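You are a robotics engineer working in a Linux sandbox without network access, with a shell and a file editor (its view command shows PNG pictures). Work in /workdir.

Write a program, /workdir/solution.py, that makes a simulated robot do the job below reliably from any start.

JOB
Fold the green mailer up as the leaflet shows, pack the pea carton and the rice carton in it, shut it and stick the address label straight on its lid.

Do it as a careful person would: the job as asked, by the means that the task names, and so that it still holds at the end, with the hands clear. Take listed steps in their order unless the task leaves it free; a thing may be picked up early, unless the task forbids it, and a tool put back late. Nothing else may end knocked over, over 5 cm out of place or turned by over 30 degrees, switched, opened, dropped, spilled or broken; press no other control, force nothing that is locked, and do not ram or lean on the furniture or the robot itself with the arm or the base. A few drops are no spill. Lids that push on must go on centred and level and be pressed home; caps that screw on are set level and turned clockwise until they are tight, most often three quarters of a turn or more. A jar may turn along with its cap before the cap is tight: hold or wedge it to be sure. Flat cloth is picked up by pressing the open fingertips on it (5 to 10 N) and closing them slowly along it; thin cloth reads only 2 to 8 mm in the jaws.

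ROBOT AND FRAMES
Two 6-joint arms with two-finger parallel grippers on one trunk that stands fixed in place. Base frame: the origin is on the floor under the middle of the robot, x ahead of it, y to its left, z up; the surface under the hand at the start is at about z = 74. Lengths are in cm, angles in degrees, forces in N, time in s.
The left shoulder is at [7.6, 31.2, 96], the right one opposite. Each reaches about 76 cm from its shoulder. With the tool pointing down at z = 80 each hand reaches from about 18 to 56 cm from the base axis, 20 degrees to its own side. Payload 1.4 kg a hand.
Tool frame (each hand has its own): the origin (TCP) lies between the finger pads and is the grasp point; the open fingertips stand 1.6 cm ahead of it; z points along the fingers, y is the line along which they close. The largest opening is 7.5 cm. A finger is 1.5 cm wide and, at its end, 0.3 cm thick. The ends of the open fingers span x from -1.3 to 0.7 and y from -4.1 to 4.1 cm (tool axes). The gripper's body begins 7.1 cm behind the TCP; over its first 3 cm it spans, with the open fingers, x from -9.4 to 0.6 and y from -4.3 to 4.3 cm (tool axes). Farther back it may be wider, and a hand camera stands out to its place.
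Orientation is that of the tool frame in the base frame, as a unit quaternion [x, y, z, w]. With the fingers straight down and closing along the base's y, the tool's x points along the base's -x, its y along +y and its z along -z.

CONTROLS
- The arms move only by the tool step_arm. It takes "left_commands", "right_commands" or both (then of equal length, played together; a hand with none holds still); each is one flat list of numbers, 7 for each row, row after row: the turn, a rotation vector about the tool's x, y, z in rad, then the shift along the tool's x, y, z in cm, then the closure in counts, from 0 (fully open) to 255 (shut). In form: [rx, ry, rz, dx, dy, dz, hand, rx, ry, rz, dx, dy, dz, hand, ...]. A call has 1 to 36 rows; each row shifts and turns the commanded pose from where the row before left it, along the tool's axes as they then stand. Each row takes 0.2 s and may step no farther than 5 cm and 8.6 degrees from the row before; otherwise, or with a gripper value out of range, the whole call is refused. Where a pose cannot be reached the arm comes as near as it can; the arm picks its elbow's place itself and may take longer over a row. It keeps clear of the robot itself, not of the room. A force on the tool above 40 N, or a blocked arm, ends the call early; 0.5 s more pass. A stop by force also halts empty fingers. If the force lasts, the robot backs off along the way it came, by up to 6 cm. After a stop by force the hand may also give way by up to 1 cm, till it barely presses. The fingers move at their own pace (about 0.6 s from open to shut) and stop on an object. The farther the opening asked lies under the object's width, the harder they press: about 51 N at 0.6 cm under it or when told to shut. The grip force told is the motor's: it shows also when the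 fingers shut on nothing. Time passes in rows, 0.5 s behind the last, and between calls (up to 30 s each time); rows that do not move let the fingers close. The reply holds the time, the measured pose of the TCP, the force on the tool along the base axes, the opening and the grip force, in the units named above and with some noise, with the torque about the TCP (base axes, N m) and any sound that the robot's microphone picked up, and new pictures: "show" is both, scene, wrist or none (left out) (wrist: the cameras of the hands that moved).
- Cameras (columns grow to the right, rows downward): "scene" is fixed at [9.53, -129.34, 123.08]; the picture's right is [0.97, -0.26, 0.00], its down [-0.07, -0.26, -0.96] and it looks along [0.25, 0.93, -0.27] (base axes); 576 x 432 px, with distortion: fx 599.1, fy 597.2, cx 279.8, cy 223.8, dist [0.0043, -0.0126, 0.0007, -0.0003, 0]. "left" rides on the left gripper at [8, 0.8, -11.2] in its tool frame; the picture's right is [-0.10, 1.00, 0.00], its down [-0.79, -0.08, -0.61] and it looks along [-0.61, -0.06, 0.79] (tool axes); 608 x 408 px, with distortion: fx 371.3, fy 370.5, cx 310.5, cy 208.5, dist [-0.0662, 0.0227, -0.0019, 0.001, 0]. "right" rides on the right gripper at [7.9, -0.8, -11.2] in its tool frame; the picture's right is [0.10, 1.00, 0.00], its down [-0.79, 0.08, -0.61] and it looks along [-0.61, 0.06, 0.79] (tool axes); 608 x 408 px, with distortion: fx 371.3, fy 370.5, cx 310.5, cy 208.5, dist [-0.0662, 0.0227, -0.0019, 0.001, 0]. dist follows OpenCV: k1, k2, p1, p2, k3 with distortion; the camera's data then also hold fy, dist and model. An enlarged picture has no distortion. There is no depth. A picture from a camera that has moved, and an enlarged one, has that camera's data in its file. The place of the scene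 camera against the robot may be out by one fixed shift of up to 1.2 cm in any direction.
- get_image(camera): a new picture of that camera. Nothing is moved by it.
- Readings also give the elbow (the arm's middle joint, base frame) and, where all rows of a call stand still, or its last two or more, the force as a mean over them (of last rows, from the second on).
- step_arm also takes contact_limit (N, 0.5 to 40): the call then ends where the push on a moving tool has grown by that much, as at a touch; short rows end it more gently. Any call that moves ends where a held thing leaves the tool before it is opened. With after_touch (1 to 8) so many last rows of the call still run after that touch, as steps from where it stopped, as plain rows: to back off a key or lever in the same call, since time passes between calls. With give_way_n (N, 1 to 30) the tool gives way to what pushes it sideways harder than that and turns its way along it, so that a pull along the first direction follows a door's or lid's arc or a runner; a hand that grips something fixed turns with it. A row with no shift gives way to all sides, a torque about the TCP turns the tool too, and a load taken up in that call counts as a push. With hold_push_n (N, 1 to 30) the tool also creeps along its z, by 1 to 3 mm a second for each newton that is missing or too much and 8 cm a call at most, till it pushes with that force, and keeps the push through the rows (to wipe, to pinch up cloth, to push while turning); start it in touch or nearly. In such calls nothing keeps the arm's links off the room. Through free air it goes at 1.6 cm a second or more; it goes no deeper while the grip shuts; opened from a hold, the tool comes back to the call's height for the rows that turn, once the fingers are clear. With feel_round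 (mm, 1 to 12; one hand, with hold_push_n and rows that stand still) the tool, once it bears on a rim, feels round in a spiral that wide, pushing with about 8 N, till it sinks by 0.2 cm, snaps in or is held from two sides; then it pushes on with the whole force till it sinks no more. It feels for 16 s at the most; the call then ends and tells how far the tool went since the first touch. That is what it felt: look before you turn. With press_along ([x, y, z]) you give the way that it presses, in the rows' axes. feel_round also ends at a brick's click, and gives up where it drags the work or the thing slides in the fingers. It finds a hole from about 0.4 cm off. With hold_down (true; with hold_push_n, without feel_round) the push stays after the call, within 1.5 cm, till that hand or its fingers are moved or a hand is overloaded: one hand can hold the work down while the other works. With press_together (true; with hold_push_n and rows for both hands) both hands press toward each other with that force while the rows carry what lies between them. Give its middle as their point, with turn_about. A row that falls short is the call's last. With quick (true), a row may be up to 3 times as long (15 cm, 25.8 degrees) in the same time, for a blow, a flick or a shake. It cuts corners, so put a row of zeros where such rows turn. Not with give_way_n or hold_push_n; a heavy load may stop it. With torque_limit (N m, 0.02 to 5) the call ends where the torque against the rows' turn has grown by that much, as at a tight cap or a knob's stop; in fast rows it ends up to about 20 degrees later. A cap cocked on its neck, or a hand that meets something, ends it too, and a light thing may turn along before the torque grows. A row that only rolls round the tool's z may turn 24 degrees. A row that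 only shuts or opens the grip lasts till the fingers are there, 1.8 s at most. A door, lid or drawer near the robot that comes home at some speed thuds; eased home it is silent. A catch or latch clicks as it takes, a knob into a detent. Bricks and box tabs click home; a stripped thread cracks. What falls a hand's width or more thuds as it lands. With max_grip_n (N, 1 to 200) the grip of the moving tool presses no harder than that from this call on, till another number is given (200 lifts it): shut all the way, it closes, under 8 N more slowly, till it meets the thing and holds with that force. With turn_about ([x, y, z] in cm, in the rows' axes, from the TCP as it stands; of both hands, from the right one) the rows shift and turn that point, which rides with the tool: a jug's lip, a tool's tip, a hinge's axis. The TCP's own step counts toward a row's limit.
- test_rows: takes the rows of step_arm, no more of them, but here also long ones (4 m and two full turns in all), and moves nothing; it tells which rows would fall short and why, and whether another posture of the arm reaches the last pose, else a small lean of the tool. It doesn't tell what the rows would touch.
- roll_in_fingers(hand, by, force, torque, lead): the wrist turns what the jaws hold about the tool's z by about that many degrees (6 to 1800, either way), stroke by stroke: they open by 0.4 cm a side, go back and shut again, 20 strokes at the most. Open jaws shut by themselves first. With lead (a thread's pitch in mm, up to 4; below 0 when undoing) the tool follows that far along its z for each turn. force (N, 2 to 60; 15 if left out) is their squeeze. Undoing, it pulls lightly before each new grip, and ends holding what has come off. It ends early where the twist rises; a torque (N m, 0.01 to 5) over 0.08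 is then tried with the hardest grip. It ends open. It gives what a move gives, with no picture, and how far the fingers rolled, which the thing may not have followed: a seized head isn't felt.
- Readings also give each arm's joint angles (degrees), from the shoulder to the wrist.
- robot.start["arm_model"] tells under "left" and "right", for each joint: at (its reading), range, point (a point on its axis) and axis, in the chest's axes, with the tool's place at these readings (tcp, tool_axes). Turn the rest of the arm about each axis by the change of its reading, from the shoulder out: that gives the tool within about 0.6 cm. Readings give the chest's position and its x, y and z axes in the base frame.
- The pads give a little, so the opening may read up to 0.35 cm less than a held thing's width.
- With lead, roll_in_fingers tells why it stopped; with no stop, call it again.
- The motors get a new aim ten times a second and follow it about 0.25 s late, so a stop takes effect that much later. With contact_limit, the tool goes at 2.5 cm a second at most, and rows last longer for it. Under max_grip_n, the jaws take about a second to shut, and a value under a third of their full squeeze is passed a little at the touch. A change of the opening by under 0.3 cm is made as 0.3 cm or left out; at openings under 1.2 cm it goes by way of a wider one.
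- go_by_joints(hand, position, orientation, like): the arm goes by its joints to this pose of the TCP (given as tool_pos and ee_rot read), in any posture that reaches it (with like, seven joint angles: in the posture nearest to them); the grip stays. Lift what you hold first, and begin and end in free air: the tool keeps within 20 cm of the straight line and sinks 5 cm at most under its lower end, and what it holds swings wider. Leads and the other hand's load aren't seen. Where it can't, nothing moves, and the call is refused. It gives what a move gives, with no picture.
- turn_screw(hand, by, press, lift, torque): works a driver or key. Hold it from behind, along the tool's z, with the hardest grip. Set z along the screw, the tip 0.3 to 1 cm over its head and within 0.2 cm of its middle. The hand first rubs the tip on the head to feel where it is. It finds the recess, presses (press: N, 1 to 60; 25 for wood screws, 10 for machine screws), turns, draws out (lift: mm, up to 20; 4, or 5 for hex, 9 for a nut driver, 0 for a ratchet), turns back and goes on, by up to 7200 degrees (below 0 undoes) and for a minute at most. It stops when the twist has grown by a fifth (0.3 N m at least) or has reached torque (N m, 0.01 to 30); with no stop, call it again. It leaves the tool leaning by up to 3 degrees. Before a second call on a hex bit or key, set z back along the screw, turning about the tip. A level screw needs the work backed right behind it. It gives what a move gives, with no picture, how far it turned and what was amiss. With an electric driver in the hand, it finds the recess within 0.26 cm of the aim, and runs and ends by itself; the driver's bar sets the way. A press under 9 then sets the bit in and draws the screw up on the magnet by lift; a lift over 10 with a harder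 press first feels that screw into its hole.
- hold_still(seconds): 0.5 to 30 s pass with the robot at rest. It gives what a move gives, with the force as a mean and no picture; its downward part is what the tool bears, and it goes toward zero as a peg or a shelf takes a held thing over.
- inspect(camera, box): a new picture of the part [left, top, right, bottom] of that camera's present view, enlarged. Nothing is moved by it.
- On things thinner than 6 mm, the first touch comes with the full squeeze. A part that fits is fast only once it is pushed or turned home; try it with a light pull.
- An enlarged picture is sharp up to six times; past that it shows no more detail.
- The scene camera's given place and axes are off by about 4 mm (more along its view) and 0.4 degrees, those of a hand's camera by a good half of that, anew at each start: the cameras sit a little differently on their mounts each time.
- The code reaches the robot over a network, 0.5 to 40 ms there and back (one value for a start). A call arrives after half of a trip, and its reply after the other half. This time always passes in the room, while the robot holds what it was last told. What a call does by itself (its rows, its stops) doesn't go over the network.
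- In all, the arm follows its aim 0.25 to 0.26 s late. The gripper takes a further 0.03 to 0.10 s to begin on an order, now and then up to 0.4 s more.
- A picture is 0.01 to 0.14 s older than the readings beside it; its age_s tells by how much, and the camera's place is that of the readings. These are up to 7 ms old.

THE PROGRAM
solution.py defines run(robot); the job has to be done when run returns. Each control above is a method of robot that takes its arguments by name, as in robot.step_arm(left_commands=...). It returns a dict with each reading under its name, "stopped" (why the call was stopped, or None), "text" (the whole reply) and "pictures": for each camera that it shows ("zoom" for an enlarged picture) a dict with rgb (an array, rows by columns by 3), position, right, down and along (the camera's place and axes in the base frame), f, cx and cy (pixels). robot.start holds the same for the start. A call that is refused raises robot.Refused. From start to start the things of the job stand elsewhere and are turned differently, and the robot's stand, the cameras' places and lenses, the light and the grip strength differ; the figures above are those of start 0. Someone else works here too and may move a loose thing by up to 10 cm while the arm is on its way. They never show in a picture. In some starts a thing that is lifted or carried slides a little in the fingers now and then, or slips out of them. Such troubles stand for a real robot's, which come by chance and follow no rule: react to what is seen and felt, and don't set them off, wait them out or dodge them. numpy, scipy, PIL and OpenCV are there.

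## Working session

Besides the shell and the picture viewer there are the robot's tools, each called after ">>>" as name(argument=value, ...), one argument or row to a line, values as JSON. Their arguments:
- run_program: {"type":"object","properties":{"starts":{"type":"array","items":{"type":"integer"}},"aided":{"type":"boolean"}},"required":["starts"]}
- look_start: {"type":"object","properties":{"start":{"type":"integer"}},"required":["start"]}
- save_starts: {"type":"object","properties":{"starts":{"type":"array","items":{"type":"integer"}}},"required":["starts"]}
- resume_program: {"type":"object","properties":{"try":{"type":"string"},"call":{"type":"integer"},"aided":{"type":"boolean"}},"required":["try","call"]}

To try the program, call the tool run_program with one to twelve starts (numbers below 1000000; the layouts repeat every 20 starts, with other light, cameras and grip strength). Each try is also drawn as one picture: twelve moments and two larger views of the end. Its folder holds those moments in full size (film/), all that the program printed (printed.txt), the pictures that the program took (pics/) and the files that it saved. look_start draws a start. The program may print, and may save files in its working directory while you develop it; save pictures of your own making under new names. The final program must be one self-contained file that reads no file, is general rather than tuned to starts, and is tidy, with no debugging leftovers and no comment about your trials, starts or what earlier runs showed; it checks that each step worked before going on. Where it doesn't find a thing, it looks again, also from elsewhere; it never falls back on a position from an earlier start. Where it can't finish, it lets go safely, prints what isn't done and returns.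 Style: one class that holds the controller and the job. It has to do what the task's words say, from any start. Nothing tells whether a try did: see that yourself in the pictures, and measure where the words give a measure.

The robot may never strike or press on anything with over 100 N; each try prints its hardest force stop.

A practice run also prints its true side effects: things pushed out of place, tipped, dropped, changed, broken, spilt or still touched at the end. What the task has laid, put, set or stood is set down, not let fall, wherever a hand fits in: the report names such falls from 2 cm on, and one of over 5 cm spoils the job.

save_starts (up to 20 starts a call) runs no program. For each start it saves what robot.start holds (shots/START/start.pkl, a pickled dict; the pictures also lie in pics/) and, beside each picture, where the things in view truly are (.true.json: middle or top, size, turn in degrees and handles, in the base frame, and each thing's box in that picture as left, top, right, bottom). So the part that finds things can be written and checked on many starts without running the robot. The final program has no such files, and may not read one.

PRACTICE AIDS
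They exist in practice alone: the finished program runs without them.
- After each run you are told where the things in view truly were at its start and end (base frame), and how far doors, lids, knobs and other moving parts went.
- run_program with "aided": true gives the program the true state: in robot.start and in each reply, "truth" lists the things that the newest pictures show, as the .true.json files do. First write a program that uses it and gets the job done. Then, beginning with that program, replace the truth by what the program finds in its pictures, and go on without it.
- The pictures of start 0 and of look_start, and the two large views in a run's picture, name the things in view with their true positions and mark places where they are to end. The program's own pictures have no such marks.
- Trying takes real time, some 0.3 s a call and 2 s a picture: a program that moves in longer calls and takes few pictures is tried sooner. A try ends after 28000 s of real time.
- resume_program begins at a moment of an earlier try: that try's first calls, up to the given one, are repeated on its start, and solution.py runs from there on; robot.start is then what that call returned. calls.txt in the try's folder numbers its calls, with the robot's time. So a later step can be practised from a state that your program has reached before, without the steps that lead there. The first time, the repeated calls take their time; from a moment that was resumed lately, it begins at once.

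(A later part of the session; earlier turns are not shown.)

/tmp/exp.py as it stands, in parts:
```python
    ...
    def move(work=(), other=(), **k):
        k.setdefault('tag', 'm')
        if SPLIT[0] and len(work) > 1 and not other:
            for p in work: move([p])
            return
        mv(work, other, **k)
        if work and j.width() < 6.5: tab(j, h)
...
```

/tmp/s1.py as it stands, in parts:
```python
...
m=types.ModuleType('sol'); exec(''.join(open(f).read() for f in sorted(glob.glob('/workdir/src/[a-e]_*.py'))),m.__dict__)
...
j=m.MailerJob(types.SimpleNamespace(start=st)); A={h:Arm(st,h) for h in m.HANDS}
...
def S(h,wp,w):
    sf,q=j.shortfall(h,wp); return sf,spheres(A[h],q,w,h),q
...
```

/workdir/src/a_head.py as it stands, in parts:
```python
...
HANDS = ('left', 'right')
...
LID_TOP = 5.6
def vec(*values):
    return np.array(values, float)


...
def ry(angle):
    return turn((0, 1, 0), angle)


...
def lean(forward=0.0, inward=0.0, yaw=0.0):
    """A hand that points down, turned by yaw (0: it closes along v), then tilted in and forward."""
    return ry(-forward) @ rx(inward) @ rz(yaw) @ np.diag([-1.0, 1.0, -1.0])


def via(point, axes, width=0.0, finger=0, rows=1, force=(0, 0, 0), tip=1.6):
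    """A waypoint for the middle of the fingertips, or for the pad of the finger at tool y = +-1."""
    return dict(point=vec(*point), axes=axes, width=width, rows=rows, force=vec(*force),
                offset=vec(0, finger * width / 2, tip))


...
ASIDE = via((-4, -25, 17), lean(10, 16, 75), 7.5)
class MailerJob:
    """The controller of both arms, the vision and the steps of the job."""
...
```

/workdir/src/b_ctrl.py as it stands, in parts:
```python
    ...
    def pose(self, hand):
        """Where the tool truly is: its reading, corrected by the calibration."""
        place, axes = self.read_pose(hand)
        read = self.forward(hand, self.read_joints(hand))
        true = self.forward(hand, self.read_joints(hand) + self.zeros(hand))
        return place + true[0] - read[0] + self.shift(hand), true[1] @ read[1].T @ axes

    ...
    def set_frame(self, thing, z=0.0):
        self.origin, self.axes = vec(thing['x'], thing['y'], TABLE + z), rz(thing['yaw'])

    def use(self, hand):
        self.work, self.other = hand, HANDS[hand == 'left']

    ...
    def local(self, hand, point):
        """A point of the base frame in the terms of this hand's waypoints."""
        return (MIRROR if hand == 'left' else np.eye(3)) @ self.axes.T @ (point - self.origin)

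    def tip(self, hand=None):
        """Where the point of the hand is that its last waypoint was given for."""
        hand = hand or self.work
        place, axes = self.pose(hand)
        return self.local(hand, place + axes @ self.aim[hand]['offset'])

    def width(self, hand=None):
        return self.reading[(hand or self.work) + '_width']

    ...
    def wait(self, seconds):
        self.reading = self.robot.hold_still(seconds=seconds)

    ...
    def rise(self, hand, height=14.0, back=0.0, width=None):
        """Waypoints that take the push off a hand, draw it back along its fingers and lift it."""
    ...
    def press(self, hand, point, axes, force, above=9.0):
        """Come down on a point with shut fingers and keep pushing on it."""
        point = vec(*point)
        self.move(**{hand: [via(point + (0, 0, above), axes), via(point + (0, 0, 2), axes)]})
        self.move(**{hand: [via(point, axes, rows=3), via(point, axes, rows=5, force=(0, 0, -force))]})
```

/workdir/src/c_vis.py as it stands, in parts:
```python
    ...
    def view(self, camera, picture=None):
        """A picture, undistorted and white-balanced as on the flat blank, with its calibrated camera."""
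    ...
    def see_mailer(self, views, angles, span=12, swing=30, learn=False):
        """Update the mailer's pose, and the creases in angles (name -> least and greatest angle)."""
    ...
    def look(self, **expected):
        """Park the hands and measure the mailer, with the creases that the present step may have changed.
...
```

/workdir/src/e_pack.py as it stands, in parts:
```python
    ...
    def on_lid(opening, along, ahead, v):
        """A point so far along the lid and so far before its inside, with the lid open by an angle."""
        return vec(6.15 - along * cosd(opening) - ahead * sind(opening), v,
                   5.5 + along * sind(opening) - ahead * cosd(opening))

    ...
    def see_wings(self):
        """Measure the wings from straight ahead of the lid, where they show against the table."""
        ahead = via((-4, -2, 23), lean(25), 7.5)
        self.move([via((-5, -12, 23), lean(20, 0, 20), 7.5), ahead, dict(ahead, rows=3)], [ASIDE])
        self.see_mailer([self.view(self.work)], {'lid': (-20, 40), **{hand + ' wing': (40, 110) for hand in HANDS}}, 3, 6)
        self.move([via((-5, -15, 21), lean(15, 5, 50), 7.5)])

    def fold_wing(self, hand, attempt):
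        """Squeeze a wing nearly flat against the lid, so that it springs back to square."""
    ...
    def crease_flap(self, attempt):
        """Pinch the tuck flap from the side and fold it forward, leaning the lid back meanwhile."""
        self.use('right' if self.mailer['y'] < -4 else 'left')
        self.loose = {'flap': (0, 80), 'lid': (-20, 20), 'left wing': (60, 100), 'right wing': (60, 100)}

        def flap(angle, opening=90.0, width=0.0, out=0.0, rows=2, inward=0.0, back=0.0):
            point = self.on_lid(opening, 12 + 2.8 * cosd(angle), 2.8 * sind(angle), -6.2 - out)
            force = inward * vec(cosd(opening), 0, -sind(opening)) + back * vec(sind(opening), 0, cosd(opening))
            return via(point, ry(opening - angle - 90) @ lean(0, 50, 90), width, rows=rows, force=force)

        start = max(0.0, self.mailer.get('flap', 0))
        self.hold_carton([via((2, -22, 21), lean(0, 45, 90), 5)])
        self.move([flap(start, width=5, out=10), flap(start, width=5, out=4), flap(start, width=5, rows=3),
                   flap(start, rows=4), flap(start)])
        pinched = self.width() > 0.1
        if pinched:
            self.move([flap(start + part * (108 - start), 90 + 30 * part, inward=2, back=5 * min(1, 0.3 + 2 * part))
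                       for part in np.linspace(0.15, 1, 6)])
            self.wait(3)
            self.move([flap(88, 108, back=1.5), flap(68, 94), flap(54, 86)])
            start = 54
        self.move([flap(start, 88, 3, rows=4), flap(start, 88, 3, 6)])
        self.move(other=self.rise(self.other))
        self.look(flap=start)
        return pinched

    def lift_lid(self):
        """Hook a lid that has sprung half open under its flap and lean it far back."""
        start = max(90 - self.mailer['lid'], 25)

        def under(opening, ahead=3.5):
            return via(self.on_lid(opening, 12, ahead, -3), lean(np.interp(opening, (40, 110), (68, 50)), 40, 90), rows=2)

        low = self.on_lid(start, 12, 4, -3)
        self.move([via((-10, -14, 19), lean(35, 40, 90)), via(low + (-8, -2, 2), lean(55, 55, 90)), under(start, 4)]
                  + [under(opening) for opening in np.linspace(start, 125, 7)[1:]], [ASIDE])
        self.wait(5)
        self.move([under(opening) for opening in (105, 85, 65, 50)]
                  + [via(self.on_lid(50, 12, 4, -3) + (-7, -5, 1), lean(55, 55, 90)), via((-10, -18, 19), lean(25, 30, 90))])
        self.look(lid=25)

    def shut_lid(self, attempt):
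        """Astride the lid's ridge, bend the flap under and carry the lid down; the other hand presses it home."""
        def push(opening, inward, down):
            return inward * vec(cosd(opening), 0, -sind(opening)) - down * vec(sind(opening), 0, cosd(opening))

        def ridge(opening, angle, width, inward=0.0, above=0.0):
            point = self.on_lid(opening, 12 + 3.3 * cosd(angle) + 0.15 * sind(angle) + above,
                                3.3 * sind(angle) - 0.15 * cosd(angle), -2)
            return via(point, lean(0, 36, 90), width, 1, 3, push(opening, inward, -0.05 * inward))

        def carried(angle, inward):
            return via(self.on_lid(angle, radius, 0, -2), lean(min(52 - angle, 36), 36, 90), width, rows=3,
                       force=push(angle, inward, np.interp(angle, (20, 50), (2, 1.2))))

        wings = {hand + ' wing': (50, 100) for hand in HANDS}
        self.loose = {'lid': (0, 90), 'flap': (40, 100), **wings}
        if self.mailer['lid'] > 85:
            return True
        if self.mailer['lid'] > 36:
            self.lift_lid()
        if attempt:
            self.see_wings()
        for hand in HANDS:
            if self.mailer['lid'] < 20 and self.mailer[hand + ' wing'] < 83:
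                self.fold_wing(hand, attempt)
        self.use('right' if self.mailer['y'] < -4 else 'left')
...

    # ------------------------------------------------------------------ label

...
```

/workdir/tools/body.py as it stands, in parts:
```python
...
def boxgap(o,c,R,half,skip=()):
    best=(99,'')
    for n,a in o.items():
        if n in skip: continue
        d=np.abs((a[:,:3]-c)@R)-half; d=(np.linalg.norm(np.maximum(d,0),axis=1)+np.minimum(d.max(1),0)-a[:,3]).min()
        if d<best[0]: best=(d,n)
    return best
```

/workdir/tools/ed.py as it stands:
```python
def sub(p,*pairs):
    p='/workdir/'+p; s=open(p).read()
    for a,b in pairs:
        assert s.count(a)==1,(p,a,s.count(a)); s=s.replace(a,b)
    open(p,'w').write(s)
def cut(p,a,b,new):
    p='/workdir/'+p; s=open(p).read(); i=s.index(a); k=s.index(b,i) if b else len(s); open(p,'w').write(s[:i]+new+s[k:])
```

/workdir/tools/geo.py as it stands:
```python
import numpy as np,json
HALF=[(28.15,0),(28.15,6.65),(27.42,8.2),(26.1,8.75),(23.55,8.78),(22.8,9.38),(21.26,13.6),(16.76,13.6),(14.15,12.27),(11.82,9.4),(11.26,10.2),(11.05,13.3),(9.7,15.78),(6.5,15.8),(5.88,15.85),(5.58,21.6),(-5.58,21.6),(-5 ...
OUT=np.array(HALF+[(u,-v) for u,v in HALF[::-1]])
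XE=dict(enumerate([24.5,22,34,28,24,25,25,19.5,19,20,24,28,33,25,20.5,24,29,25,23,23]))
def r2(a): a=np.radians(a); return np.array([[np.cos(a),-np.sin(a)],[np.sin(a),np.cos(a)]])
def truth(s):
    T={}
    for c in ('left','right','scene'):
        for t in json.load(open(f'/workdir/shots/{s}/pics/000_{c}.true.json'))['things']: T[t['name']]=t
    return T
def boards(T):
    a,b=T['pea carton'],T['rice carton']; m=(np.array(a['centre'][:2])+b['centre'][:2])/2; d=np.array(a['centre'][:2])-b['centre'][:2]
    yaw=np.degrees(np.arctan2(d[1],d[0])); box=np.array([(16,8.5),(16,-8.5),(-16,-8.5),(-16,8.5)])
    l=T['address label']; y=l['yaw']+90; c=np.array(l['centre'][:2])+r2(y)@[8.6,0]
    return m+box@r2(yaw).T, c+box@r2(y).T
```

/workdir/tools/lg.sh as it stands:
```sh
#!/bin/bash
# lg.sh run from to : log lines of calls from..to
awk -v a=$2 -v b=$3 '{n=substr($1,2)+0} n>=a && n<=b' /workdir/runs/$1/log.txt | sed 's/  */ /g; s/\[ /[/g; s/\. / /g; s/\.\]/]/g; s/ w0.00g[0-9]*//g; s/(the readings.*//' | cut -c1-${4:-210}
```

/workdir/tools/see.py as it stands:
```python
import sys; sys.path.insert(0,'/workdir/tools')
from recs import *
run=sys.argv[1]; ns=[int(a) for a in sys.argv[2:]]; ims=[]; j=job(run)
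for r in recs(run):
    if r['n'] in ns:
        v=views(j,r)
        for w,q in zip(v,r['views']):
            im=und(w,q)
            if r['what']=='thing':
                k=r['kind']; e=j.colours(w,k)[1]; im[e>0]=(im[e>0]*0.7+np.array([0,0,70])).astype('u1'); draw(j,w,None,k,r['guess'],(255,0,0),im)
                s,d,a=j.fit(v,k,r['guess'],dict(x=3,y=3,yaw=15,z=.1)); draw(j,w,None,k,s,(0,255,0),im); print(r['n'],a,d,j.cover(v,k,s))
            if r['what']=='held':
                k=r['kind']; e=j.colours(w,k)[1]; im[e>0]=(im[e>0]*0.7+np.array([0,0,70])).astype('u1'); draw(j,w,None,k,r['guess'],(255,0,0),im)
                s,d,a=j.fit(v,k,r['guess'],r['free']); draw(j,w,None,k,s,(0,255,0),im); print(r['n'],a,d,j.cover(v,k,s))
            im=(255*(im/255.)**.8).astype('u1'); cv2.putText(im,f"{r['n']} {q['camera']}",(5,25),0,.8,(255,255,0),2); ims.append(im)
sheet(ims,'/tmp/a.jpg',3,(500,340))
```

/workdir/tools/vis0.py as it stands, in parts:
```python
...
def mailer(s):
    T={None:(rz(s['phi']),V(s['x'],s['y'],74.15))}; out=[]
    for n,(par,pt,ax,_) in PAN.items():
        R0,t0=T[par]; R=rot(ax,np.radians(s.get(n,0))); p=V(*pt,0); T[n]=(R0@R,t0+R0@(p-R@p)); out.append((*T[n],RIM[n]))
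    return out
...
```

```bash
cd /workdir/tools; cat /tmp/s1.py; cat dry2.py; cat body.py | head -40
```

```text
import sys,pickle,types,glob,itertools; sys.path.insert(0,'/workdir/tools')
import numpy as np
from body import *
from blank import clouds
from scipy.spatial import cKDTree
m=types.ModuleType('sol'); exec(''.join(open(f).read() for f in sorted(glob.glob('/workdir/src/[a-e]_*.py'))),m.__dict__)
st=pickle.load(open('/workdir/shots/19/start.pkl','rb'))
j=m.MailerJob(types.SimpleNamespace(start=st)); A={h:Arm(st,h) for h in m.HANDS}
Cl=clouds(dict(fw=90,bw=90,lfe=90,lbe=90,rfe=90,rbe=90,low=90,lwt=80,liw=100,row=90,rwt=80,riw=100)); names=sum([[n]*len(v) for n,v in Cl.items()],[]); tree=cKDTree(np.vstack(list(Cl.values())))
def S(h,wp,w):
    sf,q=j.shortfall(h,wp); return sf,spheres(A[h],q,w,h),q
def boxclear(s,x,y,skip):
    best=(9,'')
    for part,sp in s.items():
        dd,i=tree.query(sp[:,:3]-[x,y,74]); dd=dd-sp[:,3]-0.15
        for d,k in zip(dd,i):
            if d<best[0] and not (part=='finger' and names[k] in skip): best=(round(d,1),part+'-'+names[k])
    t=min((sp[:,2]-sp[:,3]).min()-74 for sp in s.values())
    return min(best,(round(t,1),'table'))
if __name__=='__main__':
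  x,y=float(sys.argv[1]),float(sys.argv[2]); j.set_frame(dict(x=x,y=y,yaw=0)); res=[]
  N={}
  for un,fn in itertools.product((-1,-2.5),(30,42,52)):
    sf,s,q=S('left',m.via((un,-10,3.7),m.rx(-10)@m.lean(fn)),1.1); c=boxclear(s,x,y,('low','lwt','liw','lfe','lbe')); g=boxgap(s,np.array([5,0,82.5]),np.eye(3),np.array([12,45,2.5]),('upper','fore')); print('near',un,fn,round(sf,1),c,round(g[0],1))
    if sf<0.5 and c[0]>0.3: N[un,fn]=s
  for uf,ff,inw,yaw in itertools.product((2.5,4),(-15,0,15),(30,40,50),(60,75,90,105)):
    sf,s,q=S('right',m.via((uf,9.8,5.8),m.lean(ff,inw,yaw)),0)
    if sf>0.5: continue
    c=boxclear(s,x,y,('low','lwt','liw','lfe','lbe'))
    for k,sn in N.items():
        g=gap(sn,s); res.append((min(g[0]-1,c[0]),k,(uf,ff,inw,yaw),round(g[0],1),g[1],c))
  for r in sorted(res,reverse=True)[:14]: print(r)
"""dry2.py layout [first last]: offline run of src/ with a kinematic robot and crude pictures"""
import sys,pickle,glob,types,os,time; sys.path.insert(0,'/workdir/tools')
import numpy as np, cv2
from body import *
from geo import truth,XE
from scipy.spatial import cKDTree
from blank import clouds
m=types.ModuleType('sol'); exec(''.join(open(f).read() for f in sorted(glob.glob('/workdir/src/[a-e]_*.py')))+open('/workdir/tools/devtail.py').read(),m.__dict__)
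OLD={'front':'fw','back':'bw','lid':'lid','flap':'tf',**{f'{s} {a}':s[0]+b for s in ('left','right') for a,b in (('front ear','fe'),('back ear','be'),('wall','ow'),('top','wt'),('inner','iw'),('wing','lw'))}}
class Dry:
    class Refused(Exception): pass
    def __init__(s,k):
        s.start=pickle.load(open(f'/workdir/shots/{k}/start.pkl','rb')); s.start.pop('truth',0); T=truth(k); s.xe=XE[k]; s.worst={}; s.t=0
        f=lambda t,d:dict(x=t['centre'][0],y=t['centre'][1],z=t['centre'][2]-74,yaw=t['yaw']+d)
        s.box=dict(f(T['green mailer'],90),z=0.15); s.th={'pea':f(T['pea carton'],0),'rice':f(T['rice carton'],0),'label':f(T['address label'],90)}; l=s.th['label']; l['x']-=1.55*m.cosd(l['yaw']); l['y']-=1.55*m.sind(l['yaw'])
        s.A={h:Arm(s.start,h) for h in ('left','right')}; s.q={h:a.q0 for h,a in s.A.items()}; s.w={h:7.5 for h in s.A}; s.held=None
        s.c={h:(np.array(s.start[h+'_tool_pos']),Rot.from_quat(s.start[h+'_ee_rot']).as_matrix()) for h in s.A}; s.c0=dict(s.c); s.real=dict(s.c); s.rq=dict(s.q)
        s.fing={h:cv2.morphologyEx((s.start['pictures'][h]['rgb'].astype(int)@[1,0,-1]<22).astype('u1')&(s.start['pictures'][h]['rgb'].astype(int)@[-1,1,0]<9)&(s.start['pictures'][h]['rgb'].max(-1)<115)&(np.arange(408)[:,None]>150),cv2.MORPH_OPEN,np.ones((5,5),'u1'))>0 for h in s.A}
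    def reply(s):
        import traceback; fn={f.name for f in traceback.extract_stack(limit=9)}; r=dict(s.start,text='heard: click'*('lock_side' in fn),stopped=None,clock=s.t)
        for h in s.A:
            c=s.real[h]; r[h+'_tool_pos']=c[0]; r[h+'_ee_rot']=Rot.from_matrix(c[1]).as_quat(); r[h+'_grasp_force']=0; r[h+'_width']=5.4 if s.held and s.held[0]!='label' and h=='left' else max(s.w[h],0.85 if fn&{'roll_side','fold_wing'} else 0.26); r[h+'_joint angles']=np.insert(np.degrees(s.rq[h]),2,0)
        return r
    def render(s,p,h=None):
        j=s.job; K=np.array([[p['f'],0,p['cx']],[0,p['f'],p['cy']],[0,0,1]]); H,W=p['rgb'].shape[:2]; v=dict(lens=K,place=np.array(p['position']),pivot=np.array(p['position']),axes=np.array([p['right'],p['down'],p['along']]).T,light=np.zeros((H,W)))
        im=np.zeros((H,W,3),'u1')+np.array([150,140,125],'u1'); im[j.silhouette(v,[(np.eye(3),np.array([x,y,74]),m.face(m.rectangle(0,10,0,10))) for x in s.xe+np.arange(0,70,10) for y in range(-70,70,10) if ([x,y,74]-v['place'])@v['axes'][:,2]>12])>0]=(160,128,95)
        b=s.box if j.stepname=='survey' or j.stepname=='place_blank' and j.mailer['x']!=j.work_place()[0] and not getattr(s,'dragged',0) else j.mailer
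        if getattr(s,'slid',0): s.slid=0; s.pos=None
        if b is j.mailer: s.dragged=1; s.box.update(getattr(s,'pos',None) or {k:b[k] for k in ('x','y','yaw')}); s.pos={k:s.box[k] for k in ('x','y','yaw')}
        im[j.silhouette(v,j.faces('mailer',dict(b,**getattr(s,'pos',{}))))>0]=(79,117,89)
        for k,c in (('pea',(205,195,170)),('rice',(200,165,60)),('label',(230,230,230))): im[j.silhouette(v,j.faces(k,s.th[k]))>0]=c
        if h and s.w[h]>7: im[s.fing[h]]=60
        return dict({k:x for k,x in p.items() if k not in('dist','fy')},rgb=im)
    def get_image(s,camera):
        p=dict(s.start['pictures'][camera])
        if camera!='scene':
            (p0,R0),(p1,R1)=s.c0[camera],s.real[camera]; Q=R1@R0.T; p.update(position=p1+Q@(p['position']-p0),**{k:Q@p[k] for k in ('right','down','along')})
        return dict(pictures={camera:s.render(p,camera if camera!='scene' else None)})
    def inspect(s,camera,box):
        p=dict(s.start['pictures']['scene']); k=576/(box[2]-box[0]); p.update(f=p['f']*k,cx=(p['cx']-box[0])*k,cy=(p['cy']-box[1])*k); return dict(pictures={'zoom':s.render(p)})
    def test_rows(s,**k): return dict(text='')
    def hold_still(s,seconds): s.t+=seconds; return s.reply()
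    def go_by_joints(s,hand,position,orientation,like): s.c[hand]=(np.array(position),Rot.from_quat(orientation).as_matrix()); s.t+=1; return s.reply()
    def note(s,key,v,lim,txt):
        if v<lim and v<s.worst.get(key,(1e9,))[0]: s.worst[key]=(v,txt)
    def step_arm(s,left_commands=None,right_commands=None,**k):
        rows={h:np.reshape(v,(-1,7)) for h,v in (('left',left_commands),('right',right_commands)) if v}; n=len(next(iter(rows.values()))); s.t+=0.2*n+0.5; j=s.job
        for i in range(n):
            for h,v in rows.items():
                assert np.linalg.norm(v[i,3:6])<=5 and np.linalg.norm(v[i,:3])<=0.15 and 0<=v[i,6]<=255
                p,R=s.c[h]; s.c[h]=(p+R@v[i,3:6],R@Rot.from_rotvec(v[i,:3]).as_matrix()); s.w[h]=7.5*(1-v[i,6]/255); q=s.q[h]
                s.q[h],e,mm=s.A[h].ik(*s.c[h],q); s.note(h+' ik',-e,-0.15,f'r{i}'); s.note(h+' joint',mm.min(),1.2,f'j{mm.argmin()+1} r{i}'); d=np.degrees(abs(s.q[h]-q)); s.note(h+' speed',-d.max(),-17,f'j{d.argmax()+1} r{i}')
            if i%2 and i<n-1: continue
            S={h:spheres(s.A[h],s.q[h],s.w[h],h) for h in s.A}
            g=gap(*[{k:v for k,v in S[h].items() if k in('wrist','m5','m4','fore')} for h in S]); s.note('arms',g[0],3,g[1]+f' r{i}')
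            for h in rows: g=boxgap(S[h],np.array([5,0,82.5]),np.eye(3),np.array([12,45,2.5]),('upper','fore')); s.note(h+' platform',g[0],1.2,g[1]+f' r{i}')
        for h in rows: s.rq[h]=j.joints[h]-j.zeros(h); s.real[h]=j.forward(h,s.rq[h])[:2]
        if s.held and s.w[s.held[1]]>0.5: s.held=None
        for k,t in s.th.items():
            h='right' if k=='label' else 'left'; p,R=s.real[h]; o=np.array([t['x'],t['y'],74+t['z']]); Q=m.rz(t['yaw'])@m.ry(t.get('pitch',0))@m.rx(t.get('roll',0))
            if s.held and s.held[0]==k:
                o=p+R@s.held[2]; t['yaw'],t['pitch'],t['roll']=Rot.from_matrix(R@s.held[3]).as_euler('ZYX',degrees=True); t.update(x=o[0],y=o[1],z=o[2]-74)
            elif not s.held and h in rows and s.w[h]<0.1 and np.linalg.norm(p-o)<5 and j.stepname in('pack '+k[0],'stick_label'*(k=='label')): s.held=(k,h,R.T@(o-p),R.T@Q)
        return s.reply()
class Job(m.Dev):
    k=0
    def command(s,hand,goal):
        r=super().command(hand,goal); d=s.robot.r; d.gw[hand]=goal['width']; s.k+=1; p,R=s.forward(hand,s.joints[hand])[:2]
        d.note(hand+' short',-np.linalg.norm(p+s.shift(hand)-goal['place']),-0.5,'cm'); d.note(hand+' turn',-np.degrees(np.linalg.norm(m.rotvec(R@goal['axes'].T))),-3,'deg')
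        if s.k%3==0:
            S={h:spheres(d.A[h],s.joints[h],d.gw[h],h) for h in d.A}; g=gap(*S.values()); d.note('touch',g[0],1.5,g[1])
            ang={OLD[k]:v for k,v in s.mailer.items() if k in OLD}; key=str({k:round(v) for k,v in ang.items()})
            if key!=getattr(s,'key',0): s.key=key; Cl=clouds(ang); s.names=sum([[n]*len(v) for n,v in Cl.items()],[]); s.tree=cKDTree(np.vstack(list(Cl.values())))
            for part,sp in S[hand].items():
                if part=='finger' and not s.free: continue
                dd,i=s.tree.query((sp[:,:3]-[s.mailer['x'],s.mailer['y'],74])@m.rz(s.mailer['yaw'])); dd=dd-sp[:,3]-0.15; jj=dd.argmin()
                if s.free or CLOUD: d.note(hand[0].upper()+':'+s.names[i[jj]],dd[jj],0.7,part)
                d.note(hand[0].upper()+':table',(sp[:,2]-sp[:,3]).min()-74,0.7,part)
                l=d.th['label']; g=boxgap({part:sp},np.array([l['x'],l['y'],78.6])+m.rz(l['yaw'])@[5.25,0,0],m.rz(l['yaw']),np.array([6,6,3.8]))
                if l['z']>8 and not d.held: d.note('feeder',g[0],0.7,part)
        return r
    free=False
    def slide_box(s): super().slide_box(); s.robot.r.slid=1
    def move(s,*a,**k):
        import traceback; fr=traceback.extract_stack(limit=4); s.free=any(f.name in('park','survey','look_down_at') for f in fr[-3:]); d=s.robot.r
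        super().move(*a,**k)
        if d.worst: print(f' {s.stepname}/{fr[-2].name}:{fr[-2].lineno}','; '.join(f'{k} {v:.1f} {t}' for k,(v,t) in d.worst.items()))
        d.worst={}
CLOUD=os.environ.get('CLOUD')
os.makedirs(f'/tmp/dry{sys.argv[1]}',exist_ok=True); os.chdir(f'/tmp/dry{sys.argv[1]}')
d=Dry(int(sys.argv[1])); d.gw=dict(d.w); j=Job(d); d.job=j
for c in ('left','right','scene'): d.start['pictures'][c]=d.get_image(c)['pictures'][c]
if len(sys.argv)>2: j.LAST=int(sys.argv[2])
j.run(); print('t',round(d.t),'at',j.mailer['x'].round(1),j.mailer['y'].round(1))
import numpy as np
from kin import *
def line(a,b,r,n): return [(*(np.array(a)+(np.array(b)-np.array(a))*t),r) for t in np.linspace(0,1,n)]
def spheres(a,q,w,h):
    """name -> (n,4) spheres in base frame"""
    p,R,P,A=a.fk(q); o={}
    def tool(n,L): L=np.array(L,float); o[n]=np.c_[L[:,:3]@R.T+p,L[:,3]]
    f=[]
    for s in (1,-1):
        y=lambda t:s*(w/2+t)
        f+=line((0.3,y(.15),1.3),(-0.4,y(1),-5.5),0,6)+line((-0.4,y(.15),1.3),(-8.4,y(1),-5.5),0,8)+line((0,y(.15),1.3),(-4.4,y(1),-5.5),0,6)
    f=np.array(f); f[:,3]=0.3+(1.3-f[:,2])/6.8*0.7; tool('finger',f)
    tool('body',[(x,y,-7.5,1.5) for x in np.linspace(-8.2,-0.6,5) for y in np.linspace(-3.2,3.2,4)]+[(-8,0,-10,1.4)])
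    tool('wrist',line((-4.4,0,-10),(-4.4,0,-17),2.9,5))
    cy=0.8 if h=='left' else -0.8
    tool('cam',[(8,cy,-11.2,1.7)]+line((-1,0,-11.5),(7,cy,-11.3),0.6,6))
    c=P[4]+A[4]*3.95; up=(P[3]-c); up-=A[3]*(up@A[3]); up/=np.linalg.norm(up)
    o['m5']=np.array(line(c-A[4]*4,c-A[4]*6.3,3.2,3)+line(c-A[4]*4+up*2,c-A[4]*6+up*2,2.4,2)+line(c+up*3.5,c+up*3.5+A[4]*2,2.2,2))
    o['m4']=np.array(line(P[3]-A[3]*1.2,P[3]+A[3]*1.2,3.5,3))
    d=P[3]-P[2]; d/=np.linalg.norm(d); n=np.cross(A[3],d); n*=np.sign(n[2])
    o['fore']=np.array(line(P[3]-d*4,P[2]+n*4,3.5,9)); o['upper']=np.array(line(P[1],P[2],3.7,8))
    return o
def gap(o1,o2):
    best=(99,'')
    for n,a in o1.items():
        for m,b in o2.items():
            d=(np.linalg.norm(a[:,None,:3]-b[None,:,:3],axis=-1)-a[:,None,3]-b[None,:,3]).min()
            if d<best[0]: best=(d,n+'-'+m)
    return best
def boxgap(o,c,R,half,skip=()):
    best=(99,'')
    for n,a in o.items():
        if n in skip: continue
        d=np.abs((a[:,:3]-c)@R)-half; d=(np.linalg.norm(np.maximum(d,0),axis=1)+np.minimum(d.max(1),0)-a[:,3]).min()
        if d<best[0]: best=(d,n)
    return best
```

```bash
cd /workdir/tools; cat > /tmp/s2.py <<'E'
exec(open('/tmp/s1.py').read().split("if __name__")[0])
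from numpy import array as vec_
cosd,sind=m.cosd,m.sind
for x,y in ((37,0),(41,0),(45,-10),(40,-10)):
  j.set_frame(dict(x=x,y=y,yaw=0)); h='right' if y<-4 else 'left'
  for inw in (50,60,70,80):
    o=[]
    for op,ang in ((30,55),(36,50),(50,55),(70,55),(90,55),(105,82),(120,108)):
      r=[]
      for out in (0,8):
        wp=m.via(j.on_lid(op,12+2.8*cosd(ang),2.8*sind(ang),-6.2-out),m.ry(op-ang-90)@m.lean(0,inw,90),5)
        sf,s,q=S(h,wp,5); r.append(round(sf,1))
        g=boxgap(s,np.array([5,0,82.5]),np.eye(3),np.array([12,45,2.5]),('upper','fore'))[0]; t=min((sp[:,2]-sp[:,3]).min()-74 for sp in s.values())
      o.append(f"{r[0]}/{r[1]}({min(g,t):.0f})")
    print(x,y,inw,*o)
E
python3 /tmp/s2.py
```

```text
37 0 50 15.1/18.9(-1) 11.5/16.7(1) 7.6/10.1(4) 0.0/3.0(9) 0.0/0.0(16) 0.0/0.0(13) 0.0/0.0(9)
37 0 60 13.7/21.0(-1) 12.3/11.1(2) 7.0/6.8(4) 0.3/1.3(9) 0.0/0.0(16) 0.0/0.0(13) 0.0/0.0(10)
37 0 70 12.1/14.0(2) 8.4/9.3(2) 5.4/4.1(4) 0.5/0.0(8) 0.0/0.0(16) 0.0/0.0(14) 0.0/0.0(12)
37 0 80 11.1/13.5(3) 6.9/8.5(3) 3.5/2.8(5) 0.5/0.0(9) 0.0/0.0(15) 0.0/0.0(15) 0.0/0.0(12)
41 0 50 14.0/18.3(2) 10.6/15.3(4) 6.6/7.0(6) 0.0/0.0(9) 0.0/0.0(17) 0.0/0.0(15) 0.0/0.0(12)
41 0 60 12.4/13.1(4) 9.0/8.7(5) 5.8/5.0(6) 0.0/0.0(9) 0.0/0.0(17) 0.0/0.0(15) 0.0/0.0(13)
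41 0 70 10.9/12.0(3) 7.2/7.4(4) 4.4/3.1(5) 0.0/0.0(9) 0.0/0.0(16) 0.0/0.0(15) 0.0/0.0(13)
41 0 80 9.6/11.2(3) 5.5/6.3(4) 2.7/1.3(5) 0.0/0.0(11) 0.0/0.0(15) 0.0/0.0(15) 0.0/0.0(12)
45 -10 50 13.0/12.1(2) 9.0/7.7(3) 5.6/3.9(5) 0.0/0.0(11) 0.0/0.0(17) 0.0/0.0(15) 0.0/0.0(13)
45 -10 60 11.4/11.1(2) 7.2/6.3(3) 3.9/2.0(4) 0.0/0.0(13) 0.0/0.0(17) 0.0/0.0(15) 0.0/0.0(13)
45 -10 70 10.2/11.1(2) 5.6/6.5(3) 2.2/2.3(5) 0.0/1.3(14) 0.0/1.8(16) 0.0/0.9(15) 0.0/0.1(13)
45 -10 80 9.4/2.5(-0) 4.7/8.1(3) 1.0/5.4(5) 0.2/4.4(14) 0.1/3.7(15) 0.0/3.3(15) 0.0/3.0(12)
40 -10 50 19.9/14.6(0) 17.4/9.8(1) 7.3/4.7(3) 0.0/0.0(8) 0.0/0.0(17) 0.0/0.0(15) 0.0/0.0(11)
40 -10 60 21.7/14.2(0) 9.0/9.2(1) 4.7/3.3(3) 0.0/0.1(10) 0.0/0.4(17) 0.0/0.0(15) 0.0/0.0(13)
40 -10 70 12.7/14.5(0) 7.9/9.7(1) 2.9/4.5(3) 0.0/2.3(10) 0.0/2.5(16) 0.0/1.5(15) 0.0/0.5(12)
40 -10 80 12.3/1.7(-1) 7.4/11.2(1) 2.1/8.2(3) 0.5/5.4(10) 0.3/4.5(15) 0.0/4.0(15) 0.0/3.6(12)
```

```bash
cd /workdir; tools/lg.sh 094_start102 361 378 200
```

```text
[362] lift_lid L[-3.9 -25.1 17.1] d[0.1 -0.1 0.1] F[3 2 1] w7.49g0 a0 R[9.9 -2.8 17.1] d[-0.2 0.2 -0.2] F[-5 -1 0] a1 >> x=53.6 y=-11.6 yaw=32 lid=22 pea [55.7, -14.4, 75.7]30.0/0 rice[51.8, -8.0, 75.
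[364] lift_lid R[-10.1 -18.2 18.9] d[-0.1 -0.2 -0.1] F[-4 3 -3] a0 >> lid=38
[365] park.both L[-2.9 -18.9 19.2] d[0.1 0.1 0.2] F[-6 -6 -3] w7.49g0 a0 R[-3 -19.1 19.1] d[-0 -0.1 0.1] F[-5 -1 -2] w7.49g0 a0 
[368] LOOK True err 0.06 -0.01 0.0 lid=32 tf=68 lG=95 rG=103 b=0 || true fw=90 bw=89? lid=38 lbe=90? lfe=90? lw=90 lt=76 li=103 lG=92 rbe=90? rfe=90 rw=90 rt=91 ri=88 rG=94 | 53.6 -11.6 32
[369] see_wings L[-3.8 -24.9 17.1] d[0.2 0.1 0.1] F[1 2 1] w7.49g0 a0 R[-4 -1.8 22.7] d[-0 0.2 -0.3] F[4 -2 1] w7.49g0 a0 
[370] LOOK True err 1.82 1.17 0.2 lid=42 lG=96 rG=100 b=0 || true fw=90 bw=89? lid=38 lbe=90? lfe=90? lw=90 lt=76 li=103 lG=92 rbe=90? rfe=90 rw=90 rt=91 ri=88 rG=94 | 53.6 -11.6 32
[371] see_wings R[-1.7 -16.7 22.3] d[3.3 -1.7 1.3] F[-8 5 -4] w7.49g0 a10 
[372] shut_lid L[-3.9 -24.9 17.1] d[0.1 0.1 0.1] F[-1 -3 -2] w7.49g0 a0 R[2.9 -3.9 10.8] d[6.4 -1.9 -1.2] F[-2 2 -3] w3.71g0 a21 >> lid=43
[373] shut_lid R[1.5 -2.7 7.4] d[1.3 -0.7 1.2] F[5 -4 3] w3.39g0 a4 >> x=52.7 yaw=30 lid=66 pea [54.6, -14.8, 75.7]27.0/0 rice[51.1, -8.2, 75.7]29.0/0
[374] shut_lid L[-2.8 -6.8 7 ] d[-0.3 -0.5 -0.5] F[1 1 2] a1 >> lid=81
[375] shut_lid R[-3.1 -25.9 19 ] d[0.9 -0.9 2 ] F[-6 5 -2] w7.49g0 a20 
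[376] STOP stopped in row 9 (right hand): the force on the tool passed its limit at 40 N 
[377] move L[-2.7 -6.7 6 ] d[-0.2 -0.4 0.4] F[-1 -2 16] a1 >> y=-12.0 lid=88
[377] shut_lid L[-2.7 -6.7 6 ] d[-0.2 -0.4 0.4] F[-1 -2 16] a1 
[378] shut_lid L[-2.6 -7 12 ] d[0.1 -0.3 -0.7] F[2 4 -2] a1 >> lid=53
```

```bash
cd /workdir; tools/lg.sh 094_start102 332 352 240; sed -n '348,351p;371,373p' runs/094_start102/calls.txt | cut -c1-300
```

```text
[332] LOOK True err 0.07 -0.07 -0.3 tf=54 lid=-1 lG=92 rG=75 b=0 || true fw=90? bw=91? lid=-4? tf=56 lbe=90? lfe=90 lw=90 lt=76 li=103 lG=93 rbe=90? rfe=90 rw=90 rt=91 ri=88 rG=91 | 44.5 -11.9 0
[332] DONE crease_flap fw=90? bw=91? lid=-4? tf=56 lbe=90? lfe=90 lw=90 lt=76 li=103 lG=93 rbe=90? rfe=90 rw=90 rt=91 ri=88 rG=91 | 44.5 -11.9 0
[332] STEP 14 shut_lid 0 t 695.5 real 1473
[333] hold_carton L[-2.9 -6.4 13.2] d[0.1 -0.2 0.2] F[-6 -5 0] a0 R[0.3 -24.1 17.1] d[0.3 -0.1 0.1] F[-1 2 0] w4.02g0 a6 
[334] hold_carton.press L[-1.8 -3.5 5.1] d[0.2 -0.1 -0 ] F[-3 -4 1] a0 
[335] hold_carton.press L[-2 -3.5 3.5] d[0 -0.1 0.4] F[-1 -1 16] a0 
[336] fold_wing R[5.2 -6.2 13.3] d[0.3 0.1 0.6] F[-6 0 0] w1.44g4 a2 >> rG=161 tf=31
[338] fold_wing R[3.1 -15.5 13 ] d[0.2 -0 0.3] F[-5 3 1] w5.26g0 a1 >> rG=94
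[339] fold_wing L[-1.6 -3.4 12.4] d[0.3 0 -0.2] F[0 0 -2] a0 >> tf=46
[340] park.both L[-2.7 -19 19.4] d[0.3 -0 0.4] F[-5 -3 -3] w7.49g0 a0 R[-3.1 -19.1 19.2] d[-0.1 -0.1 0.2] F[3 -1 2] w7.49g0 a0 
[343] LOOK True err 0.16 -0.11 -0.5 rG=62 b=0 || true fw=90? bw=90? lid=-6? tf=46 lbe=90? lfe=90 lw=90 lt=76 li=103 lG=93 rbe=90? rfe=90 rw=90 rt=91 ri=88 rG=94 | 44.5 -11.9 0
[344] see_wings L[-4 -25.1 17.1] d[0 -0.1 0.1] F[3 2 1] w7.49g0 a0 R[-4 -1.9 23.1] d[-0 0.1 0.1] F[-2 -2 -3] w7.49g0 a0 
[345] LOOK True err 0.05 -0.04 0.5 lid=-10 lG=92 rG=93 b=0 || true fw=90 bw=90? lid=-6 tf=46 lbe=90 lfe=90 lw=90 lt=76 li=103 lG=93 rbe=90? rfe=90 rw=90? rt=91 ri=88 rG=94 | 44.5 -11.9 0
[346] see_wings R[-4.9 -14.9 21.2] d[0.1 0.1 0.2] F[6 1 2] w7.49g0 a0 
[347] shut_lid L[-4 -25.1 17.1] d[0 -0.1 0.1] F[4 1 1] w7.49g0 a0 R[3.5 -2.1 16.3] d[6.2 -0.1 3.4] F[4 -2 10] w3.71g2 a16 
[349] shut_lid R[-4.7 -1.6 7.2] d[0.4 0.4 0.4] F[0 0 4] w2.18g2 a1 >> x=46.7 y=-11.2 lid=78 tf=-16 pea [47.0, -14.8, 75.7]-1.0/0 rice[47.1, -7.4, 75.7]-1.0/0
[350] shut_lid L[-3 -6.5 7.5] d[-0.5 -0.2 0 ] F[-5 -3 3] a0 >> tf=-20
[351] shut_lid R[-4.2 -25 17 ] d[-0.2 -0 -0 ] F[-6 2 -3] w7.49g0 a0 >> lid=84 tf=1
[352] shut_lid L[-3.1 -6.8 6.1] d[-0.6 -0.5 0.5] F[-3 -4 20] a2 >> lid=88
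348 739.5 s step_arm
349 741.8 s step_arm
350 744.8 s step_arm
351 748.8 s step_arm
371 786.1 s step_arm
372 793.5 s step_arm
373 799.7 s step_arm
```

```bash
cd /workdir/tools; python3 - <<'E'
from ed import *
cut('src/e_pack.py',"    def lift_lid(self):","    # ------------------------------------------------------------------ label",'''    def lift_lid(self):
        """Hook a lid that has sprung half open under its flap and lean it far back; the other hand holds a side."""
        start = max(90 - self.mailer['lid'], 25)

        def under(opening, ahead=3.5):
            forward = np.interp(opening, (40, 110), (68, 50))
            return via(self.on_lid(opening, 12, ahead, 0), lean(forward, 40, 90), rows=2)

        holding = lean(0, 30, 90)
        self.move([via((-10, -14, 19), lean(35, 40, 90))], [via((-4, -14, 15), holding)])
        self.press(self.other, (-3, -10, LID_TOP), holding, 12, 4)
        self.move([via(self.on_lid(start, 12, 4, 0) + (-8, -4, 2), lean(55, 55, 90)), under(start, 4)]
                  + [under(opening) for opening in np.linspace(start, 125, 7)[1:]])
        self.wait(5)
        self.move([under(opening) for opening in (105, 85, 65, 50)]
                  + [via(self.on_lid(50, 12, 4, 0) + (-7, -7, 1), lean(55, 55, 90)),
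                     via((-10, -18, 19), lean(25, 30, 90))])
        self.move(other=self.rise(self.other))
        self.look(lid=25)

    def carry_lid(self):
        """Astride the lid's ridge, bend the flap under and carry the lid down; give the opening that is left.

        Each step starts from where the fingers have got to, so that the ridge keeps its depth in the jaws.
        """
        def astride(opening, angle, inward=0.0, closing=0.0, wider=0.0, above=0.0):
            forward, ahead = np.clip(56 - opening, 0, 36), 3.1 * sind(angle) - 0.15 * cosd(angle)
            point = self.on_lid(opening, 12 + 3.1 * cosd(angle) + 0.15 * sind(angle) + above, ahead, -2)
            force = inward * vec(cosd(opening), 0, -sind(opening)) - closing * vec(sind(opening), 0, cosd(opening))
            return via(point, lean(forward, 36, 90), (ahead + 0.15) / sind(opening + forward) + wider, 1, 3, force)

        def measured():
            """The lid's opening and the flap's angle, as the two fingertips give them."""
            place, axes = self.pose(self.work)
            front, rear = sorted((self.local(self.work, place + axes @ vec(0, side * self.width() / 2, 1.6))
                                  - self.on_lid(0, 0, 0, 0) for side in (1, -1)), key=lambda tip: tip[0])
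            opening = np.degrees(np.arctan2(rear[2], -rear[0])) - 1
            ahead, _, along = ry(opening - 90) @ front * (-1, 1, 1)
            return opening, np.degrees(np.arctan2(ahead, along - 12)) - 3

        start = np.clip(90 - self.mailer['lid'], 45, 102)
        self.move([via((0, -14, 25), lean(5, 40, 90), 5), astride(start, 55, wider=2.4, above=3.5),
                   astride(start, 55, wider=2.4), astride(start, 75, 3, wider=1.7), astride(start, 92, 5, wider=1.2),
                   astride(start - 2, 104, 6, wider=0.9)], [ASIDE])
        (opening, angle), inward, closing, looked = measured(), 5.5, 2.0, False
        for step in range(14):
            before, goal = opening, min(108 + 4 * step, 116)
            self.move([astride(max(opening - 11, 13), goal, inward, closing)])
            opening, angle = measured()
            if opening < 48 and not looked:
                self.mailer.update(lid=90 - opening, flap=goal)
                self.see_mailer([self.view(self.other), self.view('scene')], {}, 3, 6)
                (opening, angle), looked = measured(), True
            if opening < 16.5:
                break
            inward = np.clip(inward + 0.12 * (goal - angle), 0, np.interp(opening, (20, 60), (3.5, 7)))
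            closing = np.clip(closing + 0.2 * (min(9, before - 14) - before + opening), 1, 5.5)
        return opening

    def shut_lid(self, attempt):
        """Tuck the lid in with one hand and press it home with the other."""
        wings = [hand + ' wing' for hand in HANDS]
        self.loose = {'lid': (0, 90), 'flap': (40, 100)}
        self.use('right' if self.mailer['y'] < -4 else 'left')
        if 36 < self.mailer['lid'] < 66:
            self.lift_lid()
        if attempt and self.mailer['lid'] < 20:
            self.see_wings()
            for hand, wing in zip(HANDS, wings):
                if self.mailer[wing] < 83:
                    self.fold_wing(hand, attempt)
                    self.crease_flap(attempt)
            self.loose = {'lid': (0, 90), 'flap': (40, 100)}
        pressing = lean(5, 36, 90)
        tucked = self.mailer['lid'] >= 66 or self.carry_lid() < 21
        if tucked:
            self.move(other=[via((-2, -13, 15), pressing), via((-2.5, -6.3, 11), pressing),
                             via((-2.5, -6.3, 7.5), pressing, rows=4, force=(0, 0, -2))])
        self.move(self.rise(self.work, 12 if tucked else 22, 3.5, self.width() + 0.8) + [ASIDE])
        if tucked:
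            self.move(other=[via((-2.5, -6.3, LID_TOP), pressing, rows=rows, force=(0, 0, -15)) for rows in (6, 4)])
            self.move(other=self.rise(self.other))
        self.look(lid=90 if tucked else 30, flap=90 if tucked else 70)
        return self.mailer['lid'] > 84

''')
sub('src/e_pack.py',("self.loose = {'flap': (0, 80), 'lid': (-20, 20), 'left wing': (60, 100), 'right wing': (60, 100)}","self.loose = {'flap': (0, 80), 'lid': (-20, 20)}"))
E
python3 - <<'E'
import sys; sys.path.insert(0,'/workdir/tools')
from recs import m
import numpy as np
for op,ang in ((90,90),(50,116),(20,100)):
    f=m.MailerJob.on_lid(op,12+3.1*m.cosd(ang),3.1*m.sind(ang),0)-m.MailerJob.on_lid(0,0,0,0)
    a,_,l=m.ry(op-90)@f*(-1,1,1); print(op,ang,np.degrees(np.arctan2(a,l-12)))
    a,_,l=m.ry(90-op)@f*(-1,1,1); print(op,ang,np.degrees(np.arctan2(a,l-12)))
E
```

```text
90 90 90.0
90 90 90.0
50 116 139.6315841674197
50 116 116.00000000000006
20 100 167.53152258213433
20 100 100.00000000000003
```

```bash
cd /workdir; python3 - <<'E'
import sys; sys.path.insert(0,'/workdir/tools')
from ed import *
sub('src/e_pack.py',("ry(opening - 90) @ front","ry(90 - opening) @ front"))
E
grep -n -E "pea \[|rice\[|THING (pea|rice)" runs/094_start109/log.txt | sed -E 's/ +/ /g' | sed -E 's/^[0-9]+:(\[[0-9]+\]) ([A-Za-z_.]+).*(>>.*|true.*)/\1 \2 \3/' | cut -c1-170 | head -24; tools/lg.sh 094_start109 144 150 220; cat runs/094_start109/printed.txt | tail -5 | cut -c1-400
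```

```text
[30] THING true [38.0, 37.3, 76.3] 162.0 0 {}
[32] THING true [34.1, 27.0, 76.3] 155.0 0 {}
[141] hold_base >> lfe=83 lbe=88 fw=83 pea [39.0, 35.9, 76.3]168.0/0 rice[36.1, 25.3, 76.3]161.0/0
[150] raise_side >> li=4 lt=5 pea [37.1, 35.2, 77.1]172.0/5 rice[35.1, 24.4, 77.1]165.0/5
[151] raise_side >> pea [37.2, 35.3, 76.3]172.0/0 rice[35.1, 24.5, 76.3]165.0/0
[153] raise_side >> li=9 lt=9 pea [36.9, 34.9, 77.2]172.0/6 rice[34.7, 24.1, 77.2]164.0/6
[154] raise_side >> y=-9.4 li=42 lw=11 pea [35.6, 31.1, 76.3]170.0/0 rice[33.2, 20.2, 76.3]162.0/0
[206] THING true [35.5, 31.0, 76.3] 169.0 0 {}
[208] THING true [35.5, 31.0, 76.3] 169.0 0 {}
[215] THING true [39.6, -13.1, 83.9] 180.0 1 {'pitch': np.float64(0.2), 'roll': np.float64(-0.2)}
[216] pack >> pea [39.6, -13.1, 83.9]180.0/1
[224] pack >> pea [39.7, -13.1, 75.7]180.0/0
[226] THING true [33.1, 20.1, 76.3] 161.0 0 {}
[228] THING true [33.1, 20.1, 76.3] 161.0 0 {}
[235] THING true [39.8, -5.6, 84.0] 180.0 1 {'pitch': np.float64(0.1), 'roll': np.float64(-13.1)}
[236] pack >> rice[39.8, -5.6, 84.0]180.0/1
[244] crease_wings.both >> rice[39.6, -5.1, 75.7]180.0/0
[253] hold_carton >> x=40.3 lG=54 rG=53 rice[40.3, -5.1, 75.7]179.0/0
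[270] fold_wing >> lG=161 pea [40.3, -13.0, 75.7]178.0/0
[296] move >> x=38.1 tf=134 lid=38 pea [38.7, -13.1, 75.7]178.0/0 rice[38.8, -5.4, 75.7]179.0/0
[298] shut_lid >> x=33.7 y=-13.5 yaw=8 tf=73 lid=17 pea [34.8, -16.8, 75.7]-174.0/0 rice[34.0, -9.0, 75.7]-173.0/0
[299] shut_lid >> x=33.4 y=-13.9 rice[33.6, -9.5, 75.7]-172.0/0
[144] square_front L[-8.7 -8 8.9] d[0.3 0 -0.1] F[2 4 -2] a0 >> fw=92
[146] square_back L[0.1 -21.9 14.7] d[0.1 0.1 -0.3] F[3 1 1] w4.96g0 a0 
[147] STOP stopped in row 10 (left hand): the force on the tool passed its limit at 40 N 
[148] move R[-0.4 -4.2 0.3] d[0.1 0 0 ] F[-2 1 17] a0 
[149] move L[-1.7 -22.4 1 ] d[-0.7 -0.9 1 ] F[-3 -10 6] w5.03g4 a3 
[149] raise_side L[-1.7 -22.4 1 ] d[-0.7 -0.9 1 ] F[-3 -10 6] w5.03g4 a3 
[150] raise_side L[-1.9 -22 2.6] d[-0.9 -1.6 -1.1] F[9 -8 -5] w5.05g5 a4 >> li=4 lt=5 pea [37.1, 35.2, 77.1]172.0/5 rice[35.1, 24.4, 77.1]165.0/5
FAILED shut_lid 0 309
```

```bash
cd /workdir/tools; cat geo.py | head -30; python3 - <<'E'
import sys; sys.path.insert(0,'/workdir/tools')
from geo import truth
T=truth(9)
for n,t in T.items():
    if not n.startswith('green mailer '): print(n,{k:v for k,v in t.items() if k not in('name','box')})
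E
python3 see.py 094_start109 30 141 140 139
```

```text
import numpy as np,json
HALF=[(28.15,0),(28.15,6.65),(27.42,8.2),(26.1,8.75),(23.55,8.78),(22.8,9.38),(21.26,13.6),(16.76,13.6),(14.15,12.27),(11.82,9.4),(11.26,10.2),(11.05,13.3),(9.7,15.78),(6.5,15.8),(5.88,15.85),(5.58,21.6),(-5.58,21.6),(-5.88,15.85),(-9.7,15.78),(-11.05,13.3),(-11.48,10.05),(-11.48,0)]
OUT=np.array(HALF+[(u,-v) for u,v in HALF[::-1]])
XE=dict(enumerate([24.5,22,34,28,24,25,25,19.5,19,20,24,28,33,25,20.5,24,29,25,23,23]))
def r2(a): a=np.radians(a); return np.array([[np.cos(a),-np.sin(a)],[np.sin(a),np.cos(a)]])
def truth(s):
    T={}
    for c in ('left','right','scene'):
        for t in json.load(open(f'/workdir/shots/{s}/pics/000_{c}.true.json'))['things']: T[t['name']]=t
    return T
def boards(T):
    a,b=T['pea carton'],T['rice carton']; m=(np.array(a['centre'][:2])+b['centre'][:2])/2; d=np.array(a['centre'][:2])-b['centre'][:2]
    yaw=np.degrees(np.arctan2(d[1],d[0])); box=np.array([(16,8.5),(16,-8.5),(-16,-8.5),(-16,8.5)])
    l=T['address label']; y=l['yaw']+90; c=np.array(l['centre'][:2])+r2(y)@[8.6,0]
    return m+box@r2(yaw).T, c+box@r2(y).T
green mailer {'centre': [36.7, -9.1, 74.1], 'size': [20.6, 12.3, 0.3], 'yaw': -88.0, 'tilt': 0, 'foot_top_z': [74.0, 74.3]}
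pea carton {'centre': [38.0, 37.3, 76.3], 'size': [9.5, 5.4, 2.8], 'yaw': 162.0, 'tilt': 0, 'foot_top_z': [74.9, 77.7]}
rice carton {'centre': [34.1, 27.0, 76.3], 'size': [9.5, 5.4, 2.8], 'yaw': 155.0, 'tilt': 0, 'foot_top_z': [74.9, 77.7]}
address label {'centre': [34.0, -52.8, 82.4], 'size': [10.0, 9.2, 0.0], 'yaw': -65.0, 'tilt': 0, 'foot_top_z': [82.3, 82.5]}
parcel goods board {'centre': [36.1, 32.2, 75.9], 'size': [17.0, 32.0, 3.9], 'yaw': 159.0, 'tilt': 0, 'foot_top_z': [74.0, 77.9]}
30 85 {'x': np.float64(0.2623756837572484), 'y': np.float64(0.24594265075326108), 'yaw': np.float64(0.6228510570261988), 'z': np.float64(0.09582184671895441)} [50.04  0.32]
```

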